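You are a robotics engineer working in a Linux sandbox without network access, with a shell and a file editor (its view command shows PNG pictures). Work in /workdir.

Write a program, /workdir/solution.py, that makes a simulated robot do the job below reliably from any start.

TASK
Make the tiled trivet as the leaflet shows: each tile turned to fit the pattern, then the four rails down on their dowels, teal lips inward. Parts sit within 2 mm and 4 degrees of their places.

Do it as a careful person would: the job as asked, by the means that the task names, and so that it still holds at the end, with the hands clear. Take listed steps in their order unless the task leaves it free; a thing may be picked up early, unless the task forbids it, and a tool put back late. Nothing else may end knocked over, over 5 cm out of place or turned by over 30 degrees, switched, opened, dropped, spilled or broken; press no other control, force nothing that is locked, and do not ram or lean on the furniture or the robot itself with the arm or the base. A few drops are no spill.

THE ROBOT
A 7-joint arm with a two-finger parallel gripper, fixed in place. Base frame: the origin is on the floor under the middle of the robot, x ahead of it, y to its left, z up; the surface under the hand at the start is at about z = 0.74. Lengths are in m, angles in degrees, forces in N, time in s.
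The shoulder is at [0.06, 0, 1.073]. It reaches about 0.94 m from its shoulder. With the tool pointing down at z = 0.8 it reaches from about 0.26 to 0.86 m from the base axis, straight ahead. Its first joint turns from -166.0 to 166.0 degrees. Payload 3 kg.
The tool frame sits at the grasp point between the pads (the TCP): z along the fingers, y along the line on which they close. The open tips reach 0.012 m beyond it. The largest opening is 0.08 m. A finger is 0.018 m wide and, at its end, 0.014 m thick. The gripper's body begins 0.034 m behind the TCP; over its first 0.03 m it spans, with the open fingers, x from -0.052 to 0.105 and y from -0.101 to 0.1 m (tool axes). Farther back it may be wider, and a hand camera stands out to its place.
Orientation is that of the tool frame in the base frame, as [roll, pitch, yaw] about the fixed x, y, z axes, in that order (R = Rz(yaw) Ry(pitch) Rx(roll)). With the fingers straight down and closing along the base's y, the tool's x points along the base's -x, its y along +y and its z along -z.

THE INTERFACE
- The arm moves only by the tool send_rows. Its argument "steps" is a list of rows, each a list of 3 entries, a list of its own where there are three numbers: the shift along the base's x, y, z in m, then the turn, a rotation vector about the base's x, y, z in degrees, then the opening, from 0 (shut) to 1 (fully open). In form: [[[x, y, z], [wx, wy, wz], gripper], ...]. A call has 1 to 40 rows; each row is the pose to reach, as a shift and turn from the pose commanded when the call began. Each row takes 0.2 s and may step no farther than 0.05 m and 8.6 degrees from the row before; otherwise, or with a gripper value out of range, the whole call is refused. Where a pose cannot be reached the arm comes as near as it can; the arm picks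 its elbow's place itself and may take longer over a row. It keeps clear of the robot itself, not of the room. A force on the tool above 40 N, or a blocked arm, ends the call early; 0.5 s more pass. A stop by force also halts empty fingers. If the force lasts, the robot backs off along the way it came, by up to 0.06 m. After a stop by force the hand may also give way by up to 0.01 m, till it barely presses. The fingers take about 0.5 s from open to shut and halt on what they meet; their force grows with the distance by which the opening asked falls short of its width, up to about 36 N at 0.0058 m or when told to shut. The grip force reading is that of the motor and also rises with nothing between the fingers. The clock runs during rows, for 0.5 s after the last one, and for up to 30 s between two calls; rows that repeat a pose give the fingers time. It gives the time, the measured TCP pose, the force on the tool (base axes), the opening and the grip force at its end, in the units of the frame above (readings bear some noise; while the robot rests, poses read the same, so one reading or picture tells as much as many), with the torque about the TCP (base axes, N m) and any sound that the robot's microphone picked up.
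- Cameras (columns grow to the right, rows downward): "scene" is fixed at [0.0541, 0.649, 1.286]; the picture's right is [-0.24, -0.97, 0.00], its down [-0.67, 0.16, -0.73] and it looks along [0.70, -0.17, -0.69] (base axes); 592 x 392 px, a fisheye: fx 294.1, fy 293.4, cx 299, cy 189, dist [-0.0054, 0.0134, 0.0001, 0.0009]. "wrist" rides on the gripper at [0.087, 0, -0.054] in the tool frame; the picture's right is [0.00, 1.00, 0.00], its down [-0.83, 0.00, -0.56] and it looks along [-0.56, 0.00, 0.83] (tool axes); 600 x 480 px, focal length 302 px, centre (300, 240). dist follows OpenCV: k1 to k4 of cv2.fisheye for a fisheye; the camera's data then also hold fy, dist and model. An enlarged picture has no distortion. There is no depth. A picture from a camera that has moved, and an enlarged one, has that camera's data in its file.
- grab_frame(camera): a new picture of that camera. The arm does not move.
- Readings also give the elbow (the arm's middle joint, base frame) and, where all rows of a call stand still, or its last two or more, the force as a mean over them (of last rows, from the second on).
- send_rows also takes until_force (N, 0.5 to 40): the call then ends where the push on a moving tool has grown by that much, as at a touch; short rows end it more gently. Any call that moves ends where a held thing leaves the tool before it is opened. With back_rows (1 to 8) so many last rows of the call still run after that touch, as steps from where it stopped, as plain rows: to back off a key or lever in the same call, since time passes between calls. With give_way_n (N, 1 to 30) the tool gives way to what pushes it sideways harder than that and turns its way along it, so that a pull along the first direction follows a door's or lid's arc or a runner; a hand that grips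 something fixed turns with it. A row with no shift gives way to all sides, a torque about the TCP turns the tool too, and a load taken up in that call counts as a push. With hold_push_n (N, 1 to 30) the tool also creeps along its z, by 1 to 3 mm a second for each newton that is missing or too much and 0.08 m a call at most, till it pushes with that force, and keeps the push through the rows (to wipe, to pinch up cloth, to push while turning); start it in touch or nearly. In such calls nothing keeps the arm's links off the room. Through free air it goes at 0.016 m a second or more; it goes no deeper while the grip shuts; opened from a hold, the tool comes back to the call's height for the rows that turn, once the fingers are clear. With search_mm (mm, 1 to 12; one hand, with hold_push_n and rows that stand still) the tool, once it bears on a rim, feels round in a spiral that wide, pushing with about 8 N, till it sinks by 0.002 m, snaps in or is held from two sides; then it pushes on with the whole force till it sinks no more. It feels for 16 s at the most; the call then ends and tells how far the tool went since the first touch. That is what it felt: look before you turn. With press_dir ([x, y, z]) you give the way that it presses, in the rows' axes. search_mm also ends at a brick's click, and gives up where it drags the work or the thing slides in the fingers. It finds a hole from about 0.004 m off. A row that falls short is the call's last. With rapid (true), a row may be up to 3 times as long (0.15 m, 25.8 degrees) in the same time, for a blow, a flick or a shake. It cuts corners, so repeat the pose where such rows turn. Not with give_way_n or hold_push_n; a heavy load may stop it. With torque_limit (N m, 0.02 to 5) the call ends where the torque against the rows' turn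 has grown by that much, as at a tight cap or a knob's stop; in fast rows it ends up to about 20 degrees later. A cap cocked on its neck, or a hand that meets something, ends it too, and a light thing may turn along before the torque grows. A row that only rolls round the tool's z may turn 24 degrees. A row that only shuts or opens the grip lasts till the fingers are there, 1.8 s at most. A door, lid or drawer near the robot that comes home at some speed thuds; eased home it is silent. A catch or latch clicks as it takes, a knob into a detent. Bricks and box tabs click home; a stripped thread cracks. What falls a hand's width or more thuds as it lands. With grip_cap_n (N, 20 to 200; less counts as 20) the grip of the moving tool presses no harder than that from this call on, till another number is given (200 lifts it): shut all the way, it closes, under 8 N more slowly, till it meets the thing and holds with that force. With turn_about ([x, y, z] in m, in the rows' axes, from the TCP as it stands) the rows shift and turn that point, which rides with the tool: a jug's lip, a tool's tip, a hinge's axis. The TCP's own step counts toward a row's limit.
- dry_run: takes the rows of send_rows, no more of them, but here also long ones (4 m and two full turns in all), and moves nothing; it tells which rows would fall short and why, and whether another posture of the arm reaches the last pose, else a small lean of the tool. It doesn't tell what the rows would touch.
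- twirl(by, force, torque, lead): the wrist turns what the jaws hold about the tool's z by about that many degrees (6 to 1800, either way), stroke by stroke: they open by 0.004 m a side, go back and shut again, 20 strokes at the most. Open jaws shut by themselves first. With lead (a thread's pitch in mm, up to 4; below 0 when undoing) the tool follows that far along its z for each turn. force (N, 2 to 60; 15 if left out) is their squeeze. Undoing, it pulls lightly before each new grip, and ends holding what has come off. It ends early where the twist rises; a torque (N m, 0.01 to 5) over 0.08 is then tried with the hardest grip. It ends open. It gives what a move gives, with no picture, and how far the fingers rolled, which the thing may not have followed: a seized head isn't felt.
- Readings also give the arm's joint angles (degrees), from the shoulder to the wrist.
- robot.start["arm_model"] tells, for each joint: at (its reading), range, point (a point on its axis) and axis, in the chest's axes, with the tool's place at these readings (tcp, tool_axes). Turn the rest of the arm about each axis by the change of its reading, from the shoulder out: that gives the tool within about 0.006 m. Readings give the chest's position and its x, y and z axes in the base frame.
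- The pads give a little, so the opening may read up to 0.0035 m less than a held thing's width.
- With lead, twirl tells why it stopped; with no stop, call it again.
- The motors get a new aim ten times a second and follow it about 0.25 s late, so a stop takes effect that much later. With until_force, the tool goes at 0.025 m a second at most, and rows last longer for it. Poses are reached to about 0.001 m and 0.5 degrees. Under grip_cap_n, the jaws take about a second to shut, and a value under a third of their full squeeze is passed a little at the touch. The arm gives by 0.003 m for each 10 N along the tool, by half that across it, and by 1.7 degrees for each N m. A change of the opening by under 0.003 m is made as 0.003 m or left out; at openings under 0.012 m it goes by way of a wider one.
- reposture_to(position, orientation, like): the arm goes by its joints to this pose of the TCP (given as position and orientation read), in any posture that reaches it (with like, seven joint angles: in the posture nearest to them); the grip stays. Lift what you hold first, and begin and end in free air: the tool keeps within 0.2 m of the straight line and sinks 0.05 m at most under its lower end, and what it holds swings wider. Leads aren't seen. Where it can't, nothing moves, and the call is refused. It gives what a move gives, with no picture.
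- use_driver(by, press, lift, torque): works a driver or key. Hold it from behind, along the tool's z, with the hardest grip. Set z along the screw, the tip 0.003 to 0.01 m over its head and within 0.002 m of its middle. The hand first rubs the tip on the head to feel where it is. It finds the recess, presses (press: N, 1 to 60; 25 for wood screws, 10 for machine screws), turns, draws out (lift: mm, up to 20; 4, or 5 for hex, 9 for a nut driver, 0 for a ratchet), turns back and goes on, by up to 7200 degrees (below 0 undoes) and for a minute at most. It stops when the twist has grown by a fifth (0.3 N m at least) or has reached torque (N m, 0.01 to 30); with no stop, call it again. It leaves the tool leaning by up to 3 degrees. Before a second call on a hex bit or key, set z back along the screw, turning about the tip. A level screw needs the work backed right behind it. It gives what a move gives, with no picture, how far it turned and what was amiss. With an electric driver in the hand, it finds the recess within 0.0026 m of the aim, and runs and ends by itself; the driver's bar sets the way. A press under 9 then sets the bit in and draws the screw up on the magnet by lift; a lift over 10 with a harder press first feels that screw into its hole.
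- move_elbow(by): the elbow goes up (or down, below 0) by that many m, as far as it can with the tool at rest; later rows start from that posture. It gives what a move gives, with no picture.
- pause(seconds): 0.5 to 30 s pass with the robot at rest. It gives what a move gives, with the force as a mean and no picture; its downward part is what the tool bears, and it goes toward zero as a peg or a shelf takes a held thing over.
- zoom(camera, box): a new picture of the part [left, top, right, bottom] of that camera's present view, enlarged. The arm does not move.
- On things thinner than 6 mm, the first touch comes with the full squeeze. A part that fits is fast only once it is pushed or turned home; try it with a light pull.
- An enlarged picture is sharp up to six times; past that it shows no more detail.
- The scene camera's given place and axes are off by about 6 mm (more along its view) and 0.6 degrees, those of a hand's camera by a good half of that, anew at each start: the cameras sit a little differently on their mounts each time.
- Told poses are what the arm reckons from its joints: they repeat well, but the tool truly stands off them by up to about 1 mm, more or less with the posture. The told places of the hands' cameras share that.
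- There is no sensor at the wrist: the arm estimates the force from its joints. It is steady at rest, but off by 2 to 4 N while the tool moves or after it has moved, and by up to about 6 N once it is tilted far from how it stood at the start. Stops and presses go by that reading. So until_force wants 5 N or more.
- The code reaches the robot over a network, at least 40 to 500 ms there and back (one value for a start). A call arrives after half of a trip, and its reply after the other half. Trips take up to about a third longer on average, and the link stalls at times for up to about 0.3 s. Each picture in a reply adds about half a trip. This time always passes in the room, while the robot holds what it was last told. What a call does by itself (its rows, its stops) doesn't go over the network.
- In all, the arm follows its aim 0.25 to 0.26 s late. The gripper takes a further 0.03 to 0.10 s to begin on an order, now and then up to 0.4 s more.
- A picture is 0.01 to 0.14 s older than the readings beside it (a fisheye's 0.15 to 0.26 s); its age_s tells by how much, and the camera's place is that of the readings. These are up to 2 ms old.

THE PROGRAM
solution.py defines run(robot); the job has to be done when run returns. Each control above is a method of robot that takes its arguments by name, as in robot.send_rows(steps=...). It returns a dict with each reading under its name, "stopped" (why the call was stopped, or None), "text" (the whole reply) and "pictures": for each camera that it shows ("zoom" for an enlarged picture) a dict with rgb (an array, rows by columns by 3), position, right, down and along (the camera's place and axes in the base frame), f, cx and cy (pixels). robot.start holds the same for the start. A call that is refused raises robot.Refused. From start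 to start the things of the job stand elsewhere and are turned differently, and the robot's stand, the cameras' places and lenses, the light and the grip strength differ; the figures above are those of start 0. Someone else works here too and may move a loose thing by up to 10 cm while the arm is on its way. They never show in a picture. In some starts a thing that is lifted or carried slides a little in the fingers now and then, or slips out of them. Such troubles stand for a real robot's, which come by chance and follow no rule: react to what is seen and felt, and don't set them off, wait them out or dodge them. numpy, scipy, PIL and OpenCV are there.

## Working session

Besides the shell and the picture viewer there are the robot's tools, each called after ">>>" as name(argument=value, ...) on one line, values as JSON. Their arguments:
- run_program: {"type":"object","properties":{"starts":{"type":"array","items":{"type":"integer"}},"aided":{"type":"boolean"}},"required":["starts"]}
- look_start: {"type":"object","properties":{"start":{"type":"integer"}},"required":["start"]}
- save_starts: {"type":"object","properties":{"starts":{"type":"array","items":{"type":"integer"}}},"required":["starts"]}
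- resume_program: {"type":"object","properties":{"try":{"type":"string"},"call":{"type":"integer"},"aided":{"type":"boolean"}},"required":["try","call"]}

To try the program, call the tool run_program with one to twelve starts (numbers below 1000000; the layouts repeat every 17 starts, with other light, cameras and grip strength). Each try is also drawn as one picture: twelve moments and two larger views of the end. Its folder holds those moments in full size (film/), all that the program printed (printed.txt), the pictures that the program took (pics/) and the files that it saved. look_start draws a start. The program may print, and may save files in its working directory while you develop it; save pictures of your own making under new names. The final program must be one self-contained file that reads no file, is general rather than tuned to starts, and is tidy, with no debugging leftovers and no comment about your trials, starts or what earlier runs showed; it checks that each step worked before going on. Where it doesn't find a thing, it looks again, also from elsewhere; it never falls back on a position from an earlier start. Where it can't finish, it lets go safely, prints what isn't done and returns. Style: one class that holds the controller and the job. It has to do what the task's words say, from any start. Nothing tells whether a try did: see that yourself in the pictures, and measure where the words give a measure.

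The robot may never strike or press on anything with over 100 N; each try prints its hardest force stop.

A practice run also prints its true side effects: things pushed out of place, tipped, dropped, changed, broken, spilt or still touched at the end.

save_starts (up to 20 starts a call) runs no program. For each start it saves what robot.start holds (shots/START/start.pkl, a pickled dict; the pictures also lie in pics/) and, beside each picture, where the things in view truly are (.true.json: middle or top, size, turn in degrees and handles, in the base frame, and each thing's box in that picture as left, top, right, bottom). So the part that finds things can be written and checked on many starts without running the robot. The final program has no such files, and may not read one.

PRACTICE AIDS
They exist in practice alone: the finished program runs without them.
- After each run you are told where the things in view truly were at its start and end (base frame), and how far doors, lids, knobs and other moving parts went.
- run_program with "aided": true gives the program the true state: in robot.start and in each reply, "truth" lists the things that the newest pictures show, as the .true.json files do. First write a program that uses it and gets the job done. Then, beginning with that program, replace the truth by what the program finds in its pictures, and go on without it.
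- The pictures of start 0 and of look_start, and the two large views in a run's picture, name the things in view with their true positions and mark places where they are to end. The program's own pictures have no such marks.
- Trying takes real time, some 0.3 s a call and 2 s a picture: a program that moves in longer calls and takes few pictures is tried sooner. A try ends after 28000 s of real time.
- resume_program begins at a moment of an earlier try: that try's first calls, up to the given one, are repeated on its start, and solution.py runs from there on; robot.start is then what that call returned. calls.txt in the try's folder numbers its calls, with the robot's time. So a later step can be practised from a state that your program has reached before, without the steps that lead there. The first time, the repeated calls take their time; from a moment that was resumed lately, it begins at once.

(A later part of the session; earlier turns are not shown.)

View /workdir/tmp/o.png

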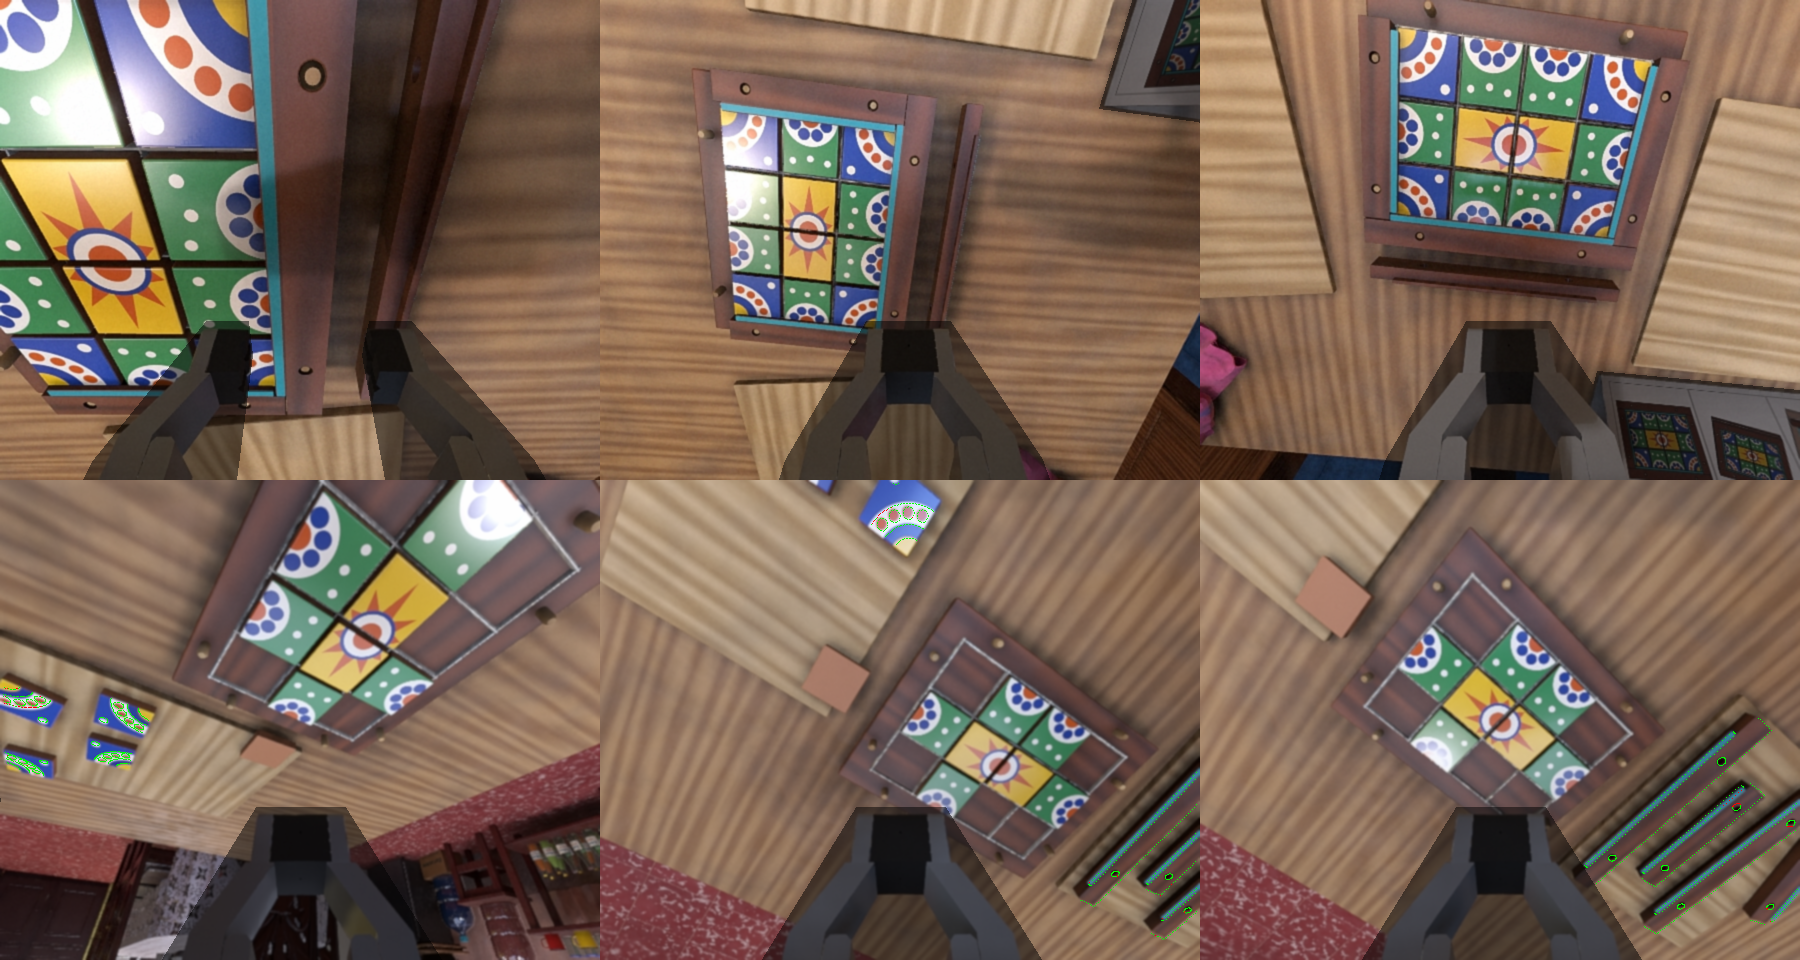

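```bash
cd /workdir && wc -l dev/0*.py && cat dev/01_head.py dev/02_models.py
```

```text
  195 dev/01_head.py
  152 dev/02_models.py
  371 dev/03_vision.py
  143 dev/04_plan.py
  887 dev/05_job.py
 1748 total
"""Makes the tiled trivet: twelve tiles into their pockets, then four rails onto their dowels.

Everything is found with the hand camera, by fitting drawn models of the things to its pictures.
Poses are 4x4 matrices in the base frame; a part's frame sits in the middle of its top face.
"""
from functools import lru_cache
from itertools import islice, product
from types import SimpleNamespace

import cv2
import numpy as np
from scipy.ndimage import map_coordinates
from scipy.optimize import least_squares, minimize
from scipy.spatial.transform import Rotation

MM = 0.001
UP = np.array([0.0, 0.0, 1.0])

# The kit.
PITCH = 52 * MM
TILE_HALF, TILE_THICK = 24 * MM, 10 * MM
BOARD_HALF, BOARD_THICK = np.array([130, 104]) * MM, 20 * MM
RIB_HEIGHT, MAT_THICK = 4 * MM, 9 * MM
DOWEL_HEIGHT, DOWEL_RADIUS = 12 * MM, 4 * MM
RAIL_THICK, RAIL_BACK, RAIL_LIP = 14.5 * MM, -12 * MM, 18.8 * MM
RAILS = {  # half lengths of body and lip, place of the holes, place on the board
    "short rail": SimpleNamespace(half=79.2 * MM, lip=71.9 * MM, hole=52 * MM, seat=117.75 * MM),
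    "long rail": SimpleNamespace(half=129.6 * MM, lip=105.5 * MM, hole=78 * MM, seat=91.75 * MM),
}
TILES = ("yellow tile", "green tile", "blue tile")
SHEET_WIDTH, SHEET_LENGTH, SHEET_COLUMN, SHEET_LEAN, STAND_DEPTH = 0.424, 0.302, 0.1025, 30.0, 0.19
WHITE, BLUE, GREEN = (225, 225, 225), (35, 60, 165), (45, 130, 75)
YELLOW, ORANGE, TEAL = (225, 185, 35), (195, 70, 30), (50, 150, 175)
WALNUT, OAK, BLACK = (105, 65, 60), (160, 125, 90), (25, 15, 12)
TABLE_HEIGHT = 0.74

# The robot.
UPPER_ARM, FOREARM, ELBOW_OFFSET, LINK_RADIUS = 0.316, 0.384, 0.0825, 0.056
WRIST_OFFSET, WRIST_HEIGHT = 0.088, 0.207
SHORTEST_STRETCH, LONGEST_STRETCH = 0.25, 0.715
TIP, FINGER_HALF, FINGER_THICK, FULL_OPENING = 12 * MM, 9 * MM, 14 * MM, 0.08
CAMERA_PLACE, CAMERA_AXIS = np.array([0.087, 0.0, -0.054]), np.array([-0.56, 0.0, 0.83])
BLOOM = 0.4  # pixels

# The handling. Fingers don't fit between seated parts, so parts are held by their upper half.
GRIP_DEPTH, FINGER_ROOM = 4.7 * MM, 4 * MM
HOVER, CARRY_HEIGHT = 38 * MM, 22 * MM
LEAST_DROP, GREATEST_DROP = 2.5 * MM, 8 * MM
TOUCH_FORCE, DOWEL_FORCE, PRESS_FORCE = 7, 12, 15


# ---------------------------------------------------------------- geometry

def pose(position=(0, 0, 0), yaw=0.0):
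    c, s = np.cos(np.radians(yaw)), np.sin(np.radians(yaw))
    T = np.array([[c, -s, 0, 0], [s, c, 0, 0], [0, 0, 1, 0], [0, 0, 0, 1]])
    T[:3, 3] = position
    return T


def twist(step):
    """A pose from a shift and a rotation vector in radians."""
    T = pose(step[:3])
    T[:3, :3] = cv2.Rodrigues(np.array(step[3:6], float))[0]
    return T


def turned(by):
    """A pose from a rotation vector in degrees."""
    return twist([0, 0, 0, *np.radians(by)])


def hand(position, yaw, tilt=0.0):
    """A tool pose, fingers down and the camera behind as seen along yaw; tilt swings the fingers toward the camera."""
    return pose(position, yaw) @ turned((0, 180 + tilt, 0))


def moved_to(T, position):
    return pose(position - T[:3, 3]) @ T


def raised(T, by):
    return pose(by * UP) @ T


def carry(T, points):
    return np.asarray(points) @ T[:3, :3].T + T[:3, 3]


def unit(vector):
    return np.asarray(vector) / np.linalg.norm(vector)


def wrap(angle):
    return (angle + 180.0) % 360.0 - 180.0


def bearing(vector):
    return np.degrees(np.arctan2(vector[1], vector[0]))


def yaw_of(T):
    """The turn about the vertical, of a part that lies face up or of a tool that points down."""
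    return bearing([T[1, 1] + np.sign(T[2, 2]) * T[0, 0], np.sign(T[2, 2]) * T[1, 0] - T[0, 1]])


def slope_of(T):
    return np.degrees(np.arccos(min(1.0, abs(T[2, 2]))))


def levelled(T):
    return pose(T[:3, 3], yaw_of(T))


def turn_between(A, B):
    return Rotation.from_matrix(B[:3, :3] @ A[:3, :3].T).as_rotvec(degrees=True)


def gap(A, B):
    return float(np.linalg.norm(A[:2, 3] - B[:2, 3]))


def near(A, B, distance, angle):
    return np.linalg.norm(A[:3, 3] - B[:3, 3]) < distance and np.linalg.norm(turn_between(A, B)) < angle


def without(things, unwanted):
    return [thing for thing in things if not any(thing is other for other in unwanted)]


def polar(radius, angle):
    return radius * np.array([np.cos(np.radians(angle)), np.sin(np.radians(angle))])


def lattice(low, high, spacing):
    """Points that fill a box, its corners included."""
    return np.array(list(product(*[np.linspace(a, b, int(np.ceil(abs(b - a) / spacing)) + 1)
                                   for a, b in zip(low, high)])))


def glide(A, B, step=0.04, spin=None):
    """The poses after A on a straight way to B; spin is the turn about the vertical, else the shorter one."""
    spin = wrap(yaw_of(B) - yaw_of(A)) if spin is None else spin
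    lean = A[:3, :3].T @ turn_between(A, pose(yaw=-spin) @ B)
    shift = B[:3, 3] - A[:3, 3]
    count = int(np.ceil(max(np.linalg.norm(shift) / step, (abs(spin) + np.linalg.norm(lean)) / 7.5, 1)))
    return [moved_to(pose(yaw=spin * share) @ A @ turned(lean * share), A[:3, 3] + shift * share)
            for share in np.arange(1, count + 1) / count]


# ---------------------------------------------------------------- the kit

def leaflet_steps():
    """Each part's kind and place on the board, in the leaflet's order."""
    def tile(kind, x, y, yaw):
        return kind, pose((x * PITCH, y * PITCH, TILE_THICK), yaw)

    def rail(kind, side):
        return kind, pose((*polar(RAILS[kind].seat, side), RAIL_THICK), side + 90)

    return ([tile("yellow tile", -0.5, 0, 0), tile("yellow tile", 0.5, 0, 180)]
            + [tile("green tile", 1.5, 0, 0), tile("green tile", -1.5, 0, 180)]
            + [tile("green tile", x, y, 90 * y) for y in (1, -1) for x in (-0.5, 0.5)]
            + [tile("blue tile", 1.5 * x, y, bearing((x, y)) - 45) for y in (1, -1) for x in (-1, 1)]
            + [rail("short rail", 0), rail("short rail", 180), rail("long rail", 90), rail("long rail", 270)])


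def part_box(kind):
    """The least and greatest corner of a part in its own frame."""
    if kind in TILES:
        return np.array([-TILE_HALF, -TILE_HALF, -TILE_THICK]), np.array([TILE_HALF, TILE_HALF, 0.0])
    half = RAILS[kind].half
    return np.array([-half, RAIL_BACK, -RAIL_THICK]), np.array([half, RAIL_LIP, 0.0])


@lru_cache(None)
def part_points(kind):
    return lattice(*part_box(kind), 0.015)


def solid(part):
    """Points that fill a part where it lies."""
    return carry(part.T, part_points(part.kind))


def width_of(kind):
    low, high = part_box(kind)
    return high[1] - low[1]


def sheet_of(stand):
    """The frame of the leaflet's sheet, x out of its face and z up along it, from the middle of the stand's front."""
    return raised(stand, 4 * MM) @ turned((0, -SHEET_LEAN, 0))


# ---------------------------------------------------------------- what the things look like

def disc(centre, radius):
    count = max(12, int(2 * np.pi * radius / 0.5))
    return np.asarray(centre, float) + np.array([polar(radius, a) for a in np.arange(count) * 360.0 / count])


def oblong(x0, x1, y0, y1):
    return np.array([[x0, y0], [x1, y0], [x1, y1], [x0, y1]], float)


@lru_cache(None)
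def drawing(kind):
    """The top face as (outline in mm, colour) pairs, back to front. A tile's motif lies at +x."""
    if kind == "yellow tile":
        hub = np.array([24.0, 0.0])
        rays = [(hub + np.array([polar(17.8, a - half), polar(length, a), polar(17.8, a + half)]), ORANGE)
                for a, half, length in ((108, 14.0, 23.8), (144, 14.5, 32.2), (180, 14.8, 43.2),
                                        (216, 14.5, 32.2), (252, 14.0, 23.8))]
        rings = [(disc(hub, r), colour) for r, colour in ((17.8, BLUE), (14.9, WHITE), (8.64, ORANGE))]
        return [(oblong(-30, 30, -30, 30), YELLOW)] + rays + rings
    if kind == "green tile":
        hub = np.array([24.0, 0.0])
        return ([(oblong(-30, 30, -30, 30), GREEN), (disc(hub, 23.04), WHITE), (disc(hub, 7.68), ORANGE)]
                + [(disc(hub + polar(14.4, a), 5.04), BLUE) for a in (112.5, 157.5, 202.5, 247.5)]
                + [(disc(at, 3.0), WHITE) for at in ((-9.6, 0), (-12.5, 15.36), (-12.5, -15.36))])
    if kind == "blue tile":
        hub = np.array([24.0, 24.0])
        rings = [(disc(hub, r), colour) for r, colour in ((38.4, WHITE), (24.0, BLUE), (14.4, YELLOW))]
        return ([(oblong(-30, 30, -30, 30), BLUE), (disc((-15.36, -15.36), 3.84), WHITE)] + rings
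                + [(disc(hub + polar(31.7, a), 4.32), ORANGE) for a in (194.0, 214.7, 235.3, 256.0)])
    if kind == "board":
        x, y = BOARD_HALF / MM
        return ([(oblong(-200, 200, -200, 200), OAK), (oblong(-x, x, -y, y), WALNUT)]
                + [(oblong(52 * i - 1.5, 52 * i + 1.5, -78, 78), WHITE) for i in range(-2, 3)]
                + [(oblong(-104, 104, 52 * j - 79.5, 52 * j - 76.5), WHITE) for j in range(4)])
    holes = [(disc((side * RAILS[kind].hole / MM, 0), 4.3), BLACK) for side in (-1, 1)]
    return [(oblong(-200, 200, -12, 12), WALNUT)] + holes


@lru_cache(None)
def leaflet_print(spacing):
    """Points on the leaflet and just off it, in its stand's frame, and which are white: between its eight pictures."""
    half = SHEET_WIDTH / 2
    points = lattice((0, -half - 0.018, -0.018), (0, half + 0.018, SHEET_LENGTH - 0.01), spacing)
    across, up = np.abs(points[:, 1]), points[:, 2]
    inked = (np.abs(np.abs(across - SHEET_COLUMN) - 0.051) < 0.044) & (np.abs(np.abs(up - 0.123) - 0.065) < 0.033)
    return carry(sheet_of(np.eye(4)), points), (across < half) & (up > 0) & ~inked


def round_mask(half):
    return (np.hypot(*np.mgrid[-half:half + 1, -half:half + 1]) <= half + 0.3).astype(np.float32)


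@lru_cache(None)
def template(kind, half, step, yaw):
    """A round patch of the drawing, turned by yaw, with no mean and unit norm; columns run along x, rows along y."""
    fine, size = 5, 2 * half + 1
    picture = np.zeros((size * fine, size * fine, 3), np.uint8)
    turn = pose(yaw=yaw)[:2, :2]
    for outline, colour in drawing(kind):
        pixels = outline @ turn.T * (MM / step * fine) + (size * fine - 1) / 2
        cv2.fillPoly(picture, [np.round(pixels * 16).astype(np.int32)], colour, shift=4)
    patch = cv2.resize(picture, (size, size), interpolation=cv2.INTER_AREA).astype(np.float32)
    patch, mask = cv2.GaussianBlur(patch, (0, 0), 0.8), round_mask(half)
    patch = (patch - patch[mask > 0].mean(0)) * mask[..., None]
    return cv2.split(patch / np.linalg.norm(patch))


def along_outline(outline, spacing):
    """Evenly spread points of a closed outline that runs anticlockwise, with their outward normals."""
    sides = np.roll(outline, -1, axis=0) - outline
    lengths = np.linalg.norm(sides, axis=1)
    ends = np.cumsum(lengths)
    marks = np.arange(spacing / 2, ends[-1], spacing)
    side = np.searchsorted(ends, marks)
    heading = sides[side] / lengths[side, None]
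    points = outline[side] + heading * (marks - ends[side] + lengths[side])[:, None]
    return points, heading[:, ::-1] * [1, -1]


def edge_set(points, normals, step, faces=None, height=0.0):
    """Edge samples from mm. The colour changes by step along the normal; a zero step stands for any change.

    A sample counts only for a camera on the side that its face points to.
    """
    count = len(points)
    return np.hstack([points * MM, np.full((count, 1), height), normals, np.zeros((count, 1)),
                      np.broadcast_to(step, (count, 3)),
                      np.broadcast_to(UP if faces is None else faces, (count, 3))])


def colour_at(kind, points):
    colours = np.zeros((len(points), 3))
    for outline, colour in drawing(kind):
        contour = outline.astype(np.float32)
        colours[[cv2.pointPolygonTest(contour, (float(x), float(y)), False) > 0 for x, y in points]] = colour
    return colours


def printed_edges(kind, shapes, spacing):
    """The edges between flat colours on a part's top face."""
    sets = []
    for outline, _ in shapes:
        points, normals = along_outline(outline, spacing)
        step = colour_at(kind, points + 0.3 * normals) - colour_at(kind, points - 0.3 * normals)
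        keep = np.linalg.norm(step, axis=1) > 1
        if kind in TILES:
            keep &= np.abs(points).max(axis=1) < 22
        sets.append(edge_set(points[keep], normals[keep], step[keep]))
    return np.vstack(sets)


def rim_edges(outline, spacing, step, height=0.0):
    """The top edges of a block, where they stand out against what lies behind."""
    points, normals = along_outline(outline, spacing)
    return edge_set(points, normals, step, np.hstack([-normals, np.zeros((len(points), 1))]), height)


@lru_cache(None)
def edges(kind):
    if kind in TILES:
        return printed_edges(kind, drawing(kind)[1:], 1.2)
    if kind in RAILS:
        half, lip = RAILS[kind].half / MM, RAILS[kind].lip / MM
        points, normals = along_outline(oblong(-lip, lip, 12.9, 18.3), 0.5)
        keep = np.where(np.abs(normals[:, 0]) > 0.5, np.abs(points[:, 1] - 15.6) < 1.9,
                        (np.arange(len(points)) % 8 == 0) & (np.abs(points[:, 0]) < lip - 2))
        body = rim_edges(oblong(-half, half, -12, 12), 3.0, 0.0)
        return np.vstack([edge_set(points[keep], normals[keep], np.subtract(WALNUT, TEAL), height=0.35 * MM),
                          printed_edges(kind, drawing(kind)[-2:], 0.8), body[body[:, 4] < 0.5]])
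    if kind == "grid":  # from afar a rib is a thin line, and both its sides count
        return np.vstack([edge_set(*along_outline(rib, 6.0), np.subtract(WALNUT, WHITE), height=RIB_HEIGHT * 0.7)
                          for rib, _ in drawing("board")[2:]])
    x, y = BOARD_HALF / MM + 0.15  # rounded edges show a little under the faces that they bound
    sets = [rim_edges(oblong(-x, x, -y, y), 6.0, np.subtract(OAK, WALNUT), -1.2 * MM)]
    for i in np.arange(-2.5, 3):
        for j in np.arange(-2, 3):
            cell = rim_edges(oblong(-25.4, 25.4, -25.4, 25.4) + [52 * i, 52 * j], 6.35,
                             np.subtract(WHITE, WALNUT), RIB_HEIGHT - 0.6 * MM)
            cell[:, 9:12] *= -1
            on_rib = (np.abs(cell[:, :2]) < [2 * PITCH + MM, 1.5 * PITCH + MM]).all(axis=1)
            clear = np.abs(np.abs(cell[:, :2] - [PITCH * i, PITCH * j]).min(axis=1)) < 20 * MM
            sets.append(cell[on_rib & clear])
    return np.vstack(sets)


def moved_edges(model, T):
    turn = T[:3, :3].T
    return np.hstack([carry(T, model[:, 0:3]), model[:, 3:6] @ turn, model[:, 6:9], model[:, 9:12] @ turn])
```

```bash
cd /workdir && cat dev/03_vision.py
```

```text
# ---------------------------------------------------------------- seeing

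def told_camera(picture):
    T = pose(picture["position"])
    T[:3, :3] = Rotation.from_matrix(np.column_stack([picture[k] for k in ("right", "down", "along")])).as_matrix()
    return T


def make_view(picture, mount_error):
    rgb = cv2.GaussianBlur(picture["rgb"].astype(np.float32), (0, 0), 0.7)
    told = told_camera(picture)
    return SimpleNamespace(rgb=rgb, told=told, camera=told @ twist(mount_error), f=picture["f"],
                           centre=np.array([picture["cx"], picture["cy"]]) - 0.5,
                           hidden=np.zeros(rgb.shape[:2], np.uint8))


def project(view, points):
    local = (np.asarray(points) - view.camera[:3, 3]) @ view.camera[:3, :3]
    return local[..., :2] / np.maximum(local[..., 2:], 1e-3) * view.f + view.centre


def onto_level(view, pixels, height):
    """Where the lines of sight through these pixels meet a level plane."""
    pixels = np.atleast_2d(pixels)
    rays = np.column_stack([(pixels - view.centre) / view.f, np.ones(len(pixels))]) @ view.camera[:3, :3].T
    eye = view.camera[:3, 3]
    return eye + rays * ((height - eye[2]) / np.minimum(rays[:, 2:], -1e-3))


def hide(view, points):
    """Marks the part of the picture that a convex body covers."""
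    ahead = points[(points - view.camera[:3, 3]) @ view.camera[:3, 2] > 0.01]
    if len(ahead) > 2:
        cv2.fillConvexPoly(view.hidden, cv2.convexHull(project(view, ahead).astype(np.int32)), 1)


def behind(view, bodies):
    """A copy of the view in which these bodies are hidden too."""
    view = SimpleNamespace(**{**vars(view), "hidden": view.hidden.copy()})
    for points in bodies:
        hide(view, points)
    return view


def in_sight(view, points, border=3):
    pixels = project(view, points)
    rows, columns = view.hidden.shape
    inside = (pixels >= border).all(-1) & (pixels[..., 0] < columns - border) & (pixels[..., 1] < rows - border)
    index = np.where(inside[..., None], pixels, 0).astype(int)
    return inside & (view.hidden[index[..., 1], index[..., 0]] == 0)


def from_above(view, height, step, around=None, reach=0.6):
    """The picture laid out on a level plane; columns run along x and rows along y."""
    middle = onto_level(view, np.array(view.hidden.shape[::-1]) / 2, height)[0] if around is None else around
    marks = np.arange(-reach, reach, step)
    x, y = np.meshgrid(middle[0] + marks, middle[1] + marks)
    points = np.dstack([x, y, np.full_like(x, height)])
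    seen = in_sight(view, points)
    if not seen.any():
        return None
    rows, columns = np.flatnonzero(seen.any(1)), np.flatnonzero(seen.any(0))
    part = np.s_[rows[0]:rows[-1] + 1, columns[0]:columns[-1] + 1]
    pixels = project(view, points[part]).astype(np.float32)
    spread = 0.4 * view.f * step / max(view.camera[2, 3] - height, 0.05)
    rgb = cv2.GaussianBlur(view.rgb, (0, 0), spread) if spread > 0.6 else view.rgb
    rgb = cv2.remap(rgb, pixels[..., 0], pixels[..., 1], cv2.INTER_LINEAR, borderMode=cv2.BORDER_REPLICATE)
    return SimpleNamespace(rgb=rgb, seen=seen[part], points=points[part], step=step)


def best_matches(plan, kinds, radius, yaws, least):
    """The places where one of the drawings correlates with the plan, best first, as lists of (kind, pose)."""
    half = int(radius / plan.step)
    mask = round_mask(half)

    def spread(picture, kernel):
        return cv2.filter2D(picture, -1, kernel, borderType=cv2.BORDER_REPLICATE)

    rgb = plan.rgb - 128
    power = (spread(rgb * rgb, mask) - spread(rgb, mask) ** 2 / mask.sum()).sum(2)
    norm = np.sqrt(np.maximum(power, 0) + 30 * mask.sum())
    channels = cv2.split(rgb)
    scores = np.array([[sum(map(spread, channels, template(kind, half, plan.step, yaw))) / norm for yaw in yaws]
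                       for kind in kinds])
    best = scores.max((0, 1)) * plan.seen
    peaks = np.argwhere((best > least) & (best >= cv2.dilate(best, mask.astype(np.uint8))))
    return [[(kinds[k], pose(plan.points[row, column], yaws[scores[k, :, row, column].argmax()]))
             for k in np.argsort(-scores[:, :, row, column].max(1))]
            for row, column in sorted(peaks, key=lambda peak: -best[tuple(peak)])]


def find_edges(view, model, T, window):
    """Looks for each edge sample within window (m) of where the pose puts it."""
    points = carry(T, model[:, 0:3])
    eye = view.camera[:3, 3] - points
    usable = in_sight(view, points) & ((model[:, 9:12] @ T[:3, :3].T * eye).sum(1) > 0)
    model, points, eye = model[usable], points[usable], eye[usable]
    normals = model[:, 3:6] @ T[:3, :3].T
    pixels = project(view, points)
    heading = project(view, points + np.cross(T[:3, 2], normals) * 1e-4) - pixels
    across = heading[:, ::-1] * [1, -1] / np.maximum(np.linalg.norm(heading, axis=1, keepdims=True), 1e-12)
    across *= np.sign(((project(view, points + normals * 1e-4) - pixels) * across).sum(1))[:, None]
    found = SimpleNamespace(model=model, across=across, pixels=pixels, good=np.zeros(len(model), bool),
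                            scale=np.linalg.norm(eye, axis=1) / view.f)
    if not len(model):
        return found
    width = max(window / np.median(found.scale), 1.5)
    offsets = np.arange(-np.ceil(width) - 1, np.ceil(width) + 1.25, 0.5)
    spots = pixels[:, None] + across[:, None] * offsets[:, None]
    profile = np.dstack([map_coordinates(view.rgb[..., c], [spots[..., 1], spots[..., 0]], order=1, mode="nearest")
                         for c in range(3)])
    change = profile[:, 2:] - profile[:, :-2]
    step = model[:, None, 6:9] / np.maximum(np.linalg.norm(model[:, None, 6:9], axis=2, keepdims=True), 1)
    size = np.linalg.norm(change, axis=2)
    strength = np.where(step.any(2), (change * step).sum(2), size)
    left, mid, right = strength[:, :-2], strength[:, 1:-1], strength[:, 2:]
    peak = (mid >= left) & (mid > right) & (mid > 2.5) & (mid > 0.6 * size[:, 1:-1])
    best = (peak * mid * np.exp(-(offsets[2:-2] / width) ** 2)).argmax(1)
    pick = np.arange(len(model)), best
    fine = 0.25 * (right[pick] - left[pick]) / np.maximum(2 * mid[pick] - left[pick] - right[pick], 1e-6)
    found.good, found.strength = peak[pick], mid[pick]
    found.pixels = pixels + across * np.where(found.good, offsets[2:-2][best] + fine, 0)[:, None]
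    return found


def misses(view, found, T, bloom):
    """How many pixels the found edges lie off the model, where bright areas spill over by BLOOM + bloom."""
    off = ((project(view, carry(T, found.model[:, :3])) - found.pixels) * found.across).sum(1)
    return off - (BLOOM + bloom) * found.model[:, 6:9].sum(1) / 420


def fit(view, model, start, shift=(0.02, 0.02, 0.02), turn=(20, 20, 20), windows=(4, 2.5, 1.5, 1, 0.7)):
    """Fits an edge model to a picture; shift and turn tell how far it may be off along its own axes.

    Of the model's edges, share is in sight; of those, score was found in place, and support with good contrast.
    The place is uncertain by doubt.
    """
    leeway = np.concatenate([shift, np.radians(turn), [0.3]])
    x = np.zeros(7)
    for window in windows:
        found = find_edges(view, model, start @ twist(x), window * MM)
        if found.good.sum() < 15:
            return SimpleNamespace(T=start, score=0.0, support=0.0, share=0.0, doubt=np.inf)
        tolerance = max(0.3 * window * MM / np.median(found.scale), 0.5)
        for _ in range(3):
            off = misses(view, found, start @ twist(x), x[6])
            slopes = np.column_stack([(misses(view, found, start @ twist(x + d), x[6] + d[6]) - off) / 1e-6
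                                      for d in np.eye(7) * 1e-6])
            weight = found.good / (1 + (off / tolerance) ** 2) ** 2 / (2 * tolerance) ** 2
            stiffness = slopes.T @ (slopes * weight[:, None]) + np.diag(leeway ** -2)
            x = x - np.linalg.solve(stiffness, slopes.T @ (weight * off) + x / leeway ** 2)
    T = start @ twist(x)
    close = found.good & (np.abs(misses(view, found, T, x[6])) < np.maximum(0.7, 0.3 * MM / found.scale))
    return SimpleNamespace(T=T, score=float(close.mean()), share=len(close) / len(model),
                           samples=found.model[:, :2], close=close,
                           support=float((close * np.minimum(found.strength / 15, 1)).mean()),
                           doubt=float(np.sqrt(np.diag(np.linalg.inv(stiffness))[:3].max())))


def fit_part(view, kind, start, holes=1):
    """The tile or rail that lies about at start, or None. A rail has to show so many of its holes."""
    turn = (4, 4, 20) if kind in TILES else (1, 1, 10)
    seen = fit(view, edges(kind), start, (0.02, 0.02, 0.003), turn, (5, 3.5, 2.5))
    seen = fit(view, edges(kind), seen.T, turn=(20, 20, 20) if kind in TILES else (4, 10, 10),
               windows=(3, 2, 1.5, 1, 0.7))
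    if kind in RAILS and 0.5 < seen.score < 0.9:
        rolled = fit(view, edges(kind), seen.T, turn=(20, 10, 10), windows=(2, 1.5, 1, 0.7))
        seen = rolled if rolled.score > seen.score + 0.07 else seen
    if seen.score < (0.8 if kind in TILES else 0.6) or seen.share < 0.4 or not near(start, seen.T, 0.03, 35):
        return None
    if kind in RAILS:
        rims = [seen.close[np.linalg.norm(seen.samples - (side * RAILS[kind].hole, 0), axis=1) < 6 * MM]
                for side in (-1, 1)]
        rates = [rim.mean() for rim in rims if len(rim) > 20]
        if len(rates) < holes or max(rates) < 0.6 or min(rates) < (0.5 if holes == 2 else 0.3):
            return None
    return SimpleNamespace(kind=kind, T=seen.T, score=seen.score, doubt=seen.doubt)


def tile_matches(view, height, around, reach, least):
    plan = from_above(view, height, 2.5 * MM, around, reach)
    return best_matches(plan, TILES, 22 * MM, range(0, 360, 10), least) if plan else []


def leaning_tile(view, point):
    """The tile that leans steeply near a point, or None."""
    fits = []
    for slope, side in product((25, 48), range(0, 360, 45)):
        plane = pose(point, side) @ turned((slope, 0, 0))
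        aslant = SimpleNamespace(**{**vars(view), "camera": np.linalg.inv(plane) @ view.camera})
        if unit(aslant.camera[:3, 3])[2] > 0.3:
            for (kind, T), *_ in tile_matches(aslant, 0.0, (0, 0), 0.045, 0.6)[:1]:
                fits += filter(None, [fit_part(view, kind, plane @ T)])
    return max(fits, key=lambda part: part.score, default=None)


def find_tiles(view, height, around, reach, tipped=False):
    """The tiles in a view; those that are tipped far off the level only if asked for."""
    matches = tile_matches(view, height, around, reach, 0.35 if tipped else 0.5)[:20]
    fits = (next(filter(None, (fit_part(view, *guess) for guess in guesses[:2])), None) for guesses in matches)
    tiles = list(filter(None, fits))
    if tipped:
        level = [tile for tile in tiles if slope_of(tile.T) < 12]
        rest = [T for (_, T), *_ in matches if all(gap(T, tile.T) > 0.035 for tile in level)]
        tiles += filter(None, (leaning_tile(view, T[:3, 3]) for T in rest[:6]))
    return tiles


def teal_strips(plan):
    """The two ends of each straight teal strip in a plan, also where strips touch."""
    red, green, blue = cv2.split(plan.rgb)
    teal = ((np.minimum(green, blue) - red) > 0.2 * green + 4) & plan.seen
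    count, labels, stats, _ = cv2.connectedComponentsWithStats(teal.astype(np.uint8))
    normals = np.array([(*polar(1, angle), 0) for angle in range(180)])
    for label in np.flatnonzero(stats[1:count, cv2.CC_STAT_AREA] > 200) + 1:
        blob = rest = plan.points[labels == label]
        for _ in range(4):
            bands = np.round(normals @ (rest - rest[0]).T / (5 * MM)).astype(int)
            band = max((row == np.bincount(row - row.min()).argmax() + row.min() for row in bands), key=np.sum)
            strip = rest[band]
            for _ in range(3):
                middle = strip.mean(0)
                axes = np.linalg.svd(strip - middle, full_matrices=False)[2]
                strip = blob[np.abs((blob - middle) @ axes[1]) < 4.5 * MM]
            length = (strip - middle) @ axes[0]
            if np.ptp(length) > 0.1:
                yield middle + np.outer([length.min(), length.max()], axes[0])
            rest = rest[np.abs((rest - middle) @ axes[1]) > 6 * MM]
            if len(rest) < 200 or np.ptp(length) < 0.06:
                break


def rail_guesses(view, ends, rise, lean):
    """The kinds and poses of rails whose lip may show between these ends; rise and lean tip them off the level."""
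    eye = view.camera[:3, 3]
    for (kind, rail), flip in product(RAILS.items(), (1, -1)):
        first, last = eye + (ends[::flip] - eye) * (1 + np.outer([-rise, rise], rail.lip / (ends[0, 2] - eye[2])))
        along, seen = unit(last - first), np.linalg.norm(last - first) / 2
        spare = rail.lip - seen
        middles = [eye + ((first + last) / 2 - eye) * rail.lip / seen]
        middles += [first + along * rail.lip, last - along * rail.lip] if 3 * MM < abs(spare) < 0.03 else []
        for middle in middles:
            if -0.03 < middle[2] - ends[0, 2] < 0.045:
                T = pose(middle, bearing(along)) @ turned((0, -np.degrees(np.arcsin(along[2])), 0))
                yield kind, T @ turned((lean, 0, 0)) @ pose((0, -15.5 * MM, 0))


def find_rails(view, height, around, reach, tipped):
    """The rails in a view; those that are tipped far off the level only if asked for."""
    plan = from_above(view, height, MM, around, reach)
    rails = []
    for ends in teal_strips(plan) if plan else []:
        fits = []
        for rise, lean in [(0, 0)] + tipped * [(0.2, 0), (-0.2, 0), (0, 25), (0, -25), (0, 50), (0, -50)]:
            if not any(seen.score > 0.9 for seen in fits):
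                guesses = rail_guesses(view, ends, rise, lean)
                fits += filter(None, (fit_part(view, *guess, holes=2) for guess in guesses))
        rails += sorted((seen for seen in fits if seen.score > 0.8), key=lambda seen: seen.score)[-1:]
    return rails


def same_part(one, other):
    """Whether two sightings lie too close together to be of two parts."""
    doubt = max(one.doubt, other.doubt)
    if one.kind == other.kind and near(one.T, other.T, 3 * MM + 3 * doubt, 6):
        return True
    low, high = part_box(other.kind)
    core = part_points(one.kind) * [0.6, 0.6, 0] + part_box(one.kind)[0][2] / 2 * UP
    return clearance(carry(one.T, core), [block(other.T, low - doubt * UP, high + doubt * UP)]) < 0


def fit_bare_board(view, start, places=(np.eye(4),)):
    """The bare board, from a start that is off by up to half a pocket, or by that from one of the places; or None."""
    def best(starts, windows):
        fits = [fit(view, edges("grid"), T, (0.02, 0.02, 0.01), (0.5, 0.5, 10), windows) for T in starts]
        return max(fits, key=lambda seen: seen.support * seen.share ** 0.3).T

    ribs = best([start @ pose((*polar(0.018, angle), 0)) for angle in (45, 135, 225, 315)], (24, 16, 10, 6, 3))
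    ribs = best([ribs @ place for place in places], (4, 3, 2, 1.5))
    seen = fit(view, edges("board"), ribs, (0.02, 0.02, 0.01), (1, 1, 5), (3, 2, 1.2, 0.8))
    return seen if seen.support > 0.7 else None


def find_bare_board(view, height):
    """The fit of the bare board anywhere in the view, or None."""
    plan = from_above(view, height, 5 * MM)
    pockets = [pose((i * PITCH, j * PITCH, 0)) for i in (-1, 0, 1) for j in (-1, 0, 1)]
    pockets += [pose((i * PITCH, j * PITCH, 0), 90) for i in (-0.5, 0.5) for j in (-0.5, 0.5)]
    for (_, start), in best_matches(plan, ["board"], 0.14, range(0, 180, 3), 0.3)[:3] if plan else []:
        seen = fit_bare_board(view, start, pockets)
        if seen and seen.share > 0.2:
            seen.T = levelled(seen.T)
            return seen
    return None


def stand_faces():
    half = SHEET_WIDTH / 2
    return [carry(sheet_of(np.eye(4)), lattice((0, -half, 0), (0, half, SHEET_LENGTH), 0.05)),
            lattice((-STAND_DEPTH, -half, 0), (0, half, 0), 0.05)]


def leaflet_likeness(views, places, yaw, spacing):
    """How well the leaflet's print correlates with the views, summed over them, for a stand at each of the places."""
    points, white = leaflet_print(spacing)
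    turn, total = pose(yaw=yaw), np.zeros(len(places))
    for view in views:
        facing = (view.camera[:3, 3] - places) @ sheet_of(turn)[:3, 0] > 0.05
        if facing.any():
            pixels = project(view, carry(turn, points) + places[facing, None]).astype(np.float32)
            shade = cv2.remap(view.whiteness, pixels, None, cv2.INTER_LINEAR, borderValue=np.nan)
            seen = np.isfinite(shade)
            count = seen.sum(1, keepdims=True) + 1e-6
            shade, drawn = [(part - part.sum(1, keepdims=True) / count) * seen
                            for part in (np.nan_to_num(shade), white * seen)]
            total[facing] += (shade * drawn).sum(1) / np.sqrt(((shade ** 2).sum(1) + 50 * count[:, 0]) * len(white) / 4)
    return total


def fit_stand(views, start):
    """The pose of the leaflet's stand that suits the views best near a start, and how well it does."""
    def stand_at(x):
        return start @ pose((x[0], x[1], 0), 200 * x[2])

    def misfit(x):
        return -leaflet_likeness(views, stand_at(x)[None, :3, 3], yaw_of(stand_at(x)), 6 * MM)[0]

    best = minimize(misfit, np.zeros(3), method="Nelder-Mead",
                    options=dict(initial_simplex=0.01 * np.eye(4, 3), xatol=0.3 * MM, fatol=0.002))
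    return SimpleNamespace(T=stand_at(best.x), score=-best.fun)


def find_stand(views, board):
    """The pose of the leaflet's stand, which faces the board, or None."""
    def best_fit(poses):
        return max((fit_stand(views, T) for T in poses), key=lambda seen: seen.score)

    for view in views:
        view.whiteness = np.where(view.hidden, np.float32(np.nan), cv2.GaussianBlur(view.rgb.min(2), (0, 0), 1.5))
    starts = []
    for yaw in range(0, 360, 6):
        foot = pose(board[:3, 3] - BOARD_THICK * UP, yaw)
        places = carry(foot, lattice((-0.6, -0.7, 0), (-0.1, 0.7, 0), 0.02))
        likeness = leaflet_likeness(views, places, yaw, 0.026)
        starts += [(likeness[k], pose(places[k], yaw)) for k in np.argsort(likeness)[-3:]]
    best = best_fit(T for _, T in sorted(starts, key=lambda start: -start[0])[:10])
    best = best_fit(best.T @ pose((0, columns * SHEET_COLUMN, 0)) for columns in range(-2, 3))
    return best.T if best.score > 0.7 else None


def calibrate(views, board):
    """The camera's error on its mount and the board's pose from views of the board; None if they don't agree.

    The views can't tell a higher camera from a higher board, so the board's height is taken as it is given.
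    """
    def board_at(x):
        return pose(board[:3, 3] + (x[6], x[7], 0), yaw_of(board) + np.degrees(x[8]))

    def residuals(x):
        for view, _ in sightings:
            view.camera = view.told @ twist(x[:6])
        return np.concatenate([misses(view, found, board_at(x), x[9])[found.good] for view, found in sightings])

    fits = [(view, fit_bare_board(view, board)) for view in views]
    sightings = [(view, find_edges(view, edges("board"), seen.T, 0.8 * MM)) for view, seen in fits if seen]
    if len(sightings) < 4:
        return None
    x = least_squares(residuals, np.zeros(10), x_scale=[1e-3] * 9 + [1], loss="soft_l1", f_scale=0.5).x
    return (x[:6], board_at(x)) if np.percentile(np.abs(residuals(x)), 70) < 0.6 else None
```

```bash
cd /workdir && cat dev/04_plan.py
```

```text
# ---------------------------------------------------------------- the robot's own shape

def read_arm(reading):
    model = reading["arm_model"]
    points = np.array(model["point"]) + reading["chest position"]
    tool = pose(np.add(model["tcp"], reading["chest position"]))
    tool[:3, :3] = Rotation.from_matrix(np.transpose(model["tool_axes"])).as_matrix()
    return SimpleNamespace(zero=np.array(model["at"]), limits=np.array(model["range"]), points=points, tool=tool,
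                           axes=np.array([unit(axis) for axis in model["axis"]] + [tool[:3, 0]]), shoulder=points[0])


def bends(axes):
    """The angle at each joint, between the axes before and after it."""
    chain = np.vstack([[1.0, 0.0, 0.0], axes])
    before, about, after = chain[:-2], chain[1:-1], chain[2:]
    return np.degrees(np.arctan2((np.cross(before, after) * about).sum(1), (before * after).sum(1)))


def posture_at(arm, joints):
    """The arm at these joint angles. Swivel is the elbow's lean, spare the least way of any joint to its limit."""
    T, axes, points = np.eye(4), np.empty((7, 3)), np.empty((7, 3))
    for joint, turn in enumerate(np.radians(joints - arm.zero)):
        axes[joint], points[joint] = T[:3, :3] @ arm.axes[joint], carry(T, arm.points[joint])
        T[:3, :3] = cv2.Rodrigues(axes[joint] * turn)[0] @ T[:3, :3]
        T[:3, 3] = points[joint] - T[:3, :3] @ arm.points[joint]
    elbow, wrist = points[3] - arm.shoulder, points[5] - arm.shoulder
    side = unit([-wrist[1], wrist[0], 0.0])
    return SimpleNamespace(joints=joints, axes=axes, points=points, tool=T @ arm.tool, stretch=np.linalg.norm(wrist),
                           swivel=bearing([elbow @ np.cross(unit(wrist), side), elbow @ side]),
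                           spare=np.minimum(joints - arm.limits[:, 0], arm.limits[:, 1] - joints).min())


def postures_along(arm, posture, way):
    """The postures in which the arm follows the poses, turning its joints as little as it can; None if it can't."""
    postures = []
    for T in way:
        for _ in range(3):
            slopes = np.hstack([np.cross(posture.axes, posture.tool[:3, 3] - posture.points), posture.axes]).T
            error = np.append((T - posture.tool)[:3, 3], np.radians(turn_between(posture.tool, T)))
            posture = posture_at(arm, posture.joints + np.degrees(np.linalg.pinv(slopes) @ error))
        if posture.spare < 3 or posture.stretch > LONGEST_STRETCH + 2 * MM or not near(posture.tool, T, MM, 0.5):
            return None
        postures.append(posture)
    return postures


def posture_for(arm, T, swing=0.0):
    """The posture that holds the tool at T, the wrist swung by an angle about the tool's axis; None if out of reach."""
    along = T[:3, 2]
    head = T[:3, 3] - WRIST_HEIGHT * along
    side = unit(np.cross(along, head - arm.shoulder))
    out = np.cross(side, along) * np.cos(np.radians(swing)) + side * np.sin(np.radians(swing))
    wrist = head - WRIST_OFFSET * out
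    stretch = np.linalg.norm(wrist - arm.shoulder)
    if not SHORTEST_STRETCH < stretch < LONGEST_STRETCH:
        return None
    line, hinge = (wrist - arm.shoulder) / stretch, np.cross(out, along)
    upper, fore = np.hypot(UPPER_ARM, ELBOW_OFFSET), np.hypot(FOREARM, ELBOW_OFFSET)
    rise = np.arccos((upper ** 2 + stretch ** 2 - fore ** 2) / (2 * upper * stretch))
    fall = np.arcsin(np.sin(rise) * upper / fore) + np.arctan2(ELBOW_OFFSET, FOREARM)
    across = hinge - line * (hinge @ line)
    share = (hinge @ line) / np.tan(fall) / np.linalg.norm(across)
    if abs(share) > 1:
        return None
    lift = share * unit(across) + np.sqrt(1 - share ** 2) * np.cross(line, unit(across))
    rise += np.arctan2(ELBOW_OFFSET, UPPER_ARM)
    upper_axis, fore_axis = np.cos(rise) * line + np.sin(rise) * lift, np.cos(fall) * line - np.sin(fall) * lift
    axes = np.array([UP, unit(np.cross(UP, upper_axis)), upper_axis, np.cross(lift, line), fore_axis, hinge, along,
                     T[:3, 0]])
    middle = arm.limits.mean(1)
    return posture_at(arm, middle + wrap(arm.zero + bends(axes) - bends(arm.axes) - middle))


def link_balls(arm, posture):
    """The middles of balls of LINK_RADIUS that fill the arm's links."""
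    upper, hinge, fore, wrist_hinge, along = posture.axes[2:]
    elbow, wrist = posture.points[[3, 5]]
    knuckle = elbow + np.outer([-1, 0, 1], hinge) * LINK_RADIUS
    balls = [knuckle + share * (end - knuckle) for share in np.linspace(0, 1, 4)
             for end in (arm.shoulder + 0.22 * upper, wrist - 0.28 * fore)]
    return np.vstack(balls + [
        wrist - np.outer([0, 0.07, 0.14, 0.21], fore),
        wrist - np.outer([0, 0.05, 0.1, 0.15], fore) + np.outer([0.07, 0.07, 0.06, 0.05], wrist_hinge),
        wrist + WRIST_OFFSET * np.cross(along, wrist_hinge) + np.outer([0, 0.04, 0.08], along)])


def block(T, low, high):
    return SimpleNamespace(T=T, low=np.array(low, float), high=np.array(high, float))


def clearance(points, blocks):
    """The least distance from any of the points to any of the blocks; below zero inside one."""
    least = np.inf
    for body in blocks:
        local = (points - body.T[:3, 3]) @ body.T[:3, :3]
        beyond = np.maximum(body.low - local, local - body.high)
        least = min(least, (np.linalg.norm(np.maximum(beyond, 0), axis=1) + np.minimum(beyond.max(1), 0)).min())
    return least


@lru_cache(None)
def finger_points(opening):
    inner = opening / 2
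    tip = lattice((-FINGER_HALF, inner, 0), (FINGER_HALF, inner + FINGER_THICK, TIP), 6 * MM)
    root = lattice((-0.011, inner, -0.034), (0.011, inner + 0.028, -0.028), 0.012)
    return [np.vstack([tip, root]) * [1, side, 1] for side in (1, -1)]


@lru_cache(None)
def body_points():
    """The gripper's body and the camera."""
    return np.vstack([lattice((-0.044, -0.101, -0.034), (0.036, 0.101, -0.034), 0.017),
                      lattice((-0.052, -0.101, -0.1), (0.036, 0.101, -0.045), 0.03),
                      lattice((0.07, -0.022, -0.042), (0.105, 0.022, -0.042), 0.02),
                      lattice((0.05, -0.022, -0.09), (0.118, 0.022, -0.06), 0.025)])


@lru_cache(None)
def grips(kind):
    """The ways to hold a part, as (cost, tool pose in the part's frame), cheapest first."""
    low, high = part_box(kind)
    sides, offsets, far = (((0, 90, 180, 270), (0, 7, -7, 12, -12, 16, -16, 19), 14) if kind in TILES
                           else ((0, 180), (0, 25, -25, 50, -50), 40))
    ways = []
    for side, offset, tilt, roll in product(sides, offsets, (0, 10, -10, 20, 30, 35, 40, 45), (0, 4, -4)):
        depth = GRIP_DEPTH + 3 * MM * min(abs(tilt) / 30, 1)
        height = np.dot(polar(1, abs(tilt)), (TIP, FINGER_HALF)) - depth
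        grip = pose((0, (low[1] + high[1]) / 2, height), side) @ turned((roll, 0, 0))
        ways.append((abs(tilt) / 8 + (offset / far) ** 2 + 1.5 * abs(roll), grip @ hand((offset * MM, 0, 0), 0, tilt)))
    return sorted(ways, key=lambda way: way[0])


def viewpoint(target, distance, yaw, tilt):
    """The tool pose from which the camera looks at the target."""
    T = hand(np.zeros(3), yaw, tilt)
    return moved_to(T, target - carry(T, CAMERA_PLACE + distance * CAMERA_AXIS))


def shortfall(value, wanted):
    """0 where a margin is as wide as wanted, up to 1 where it is gone."""
    return max(0.0, 1 - value / wanted)
```

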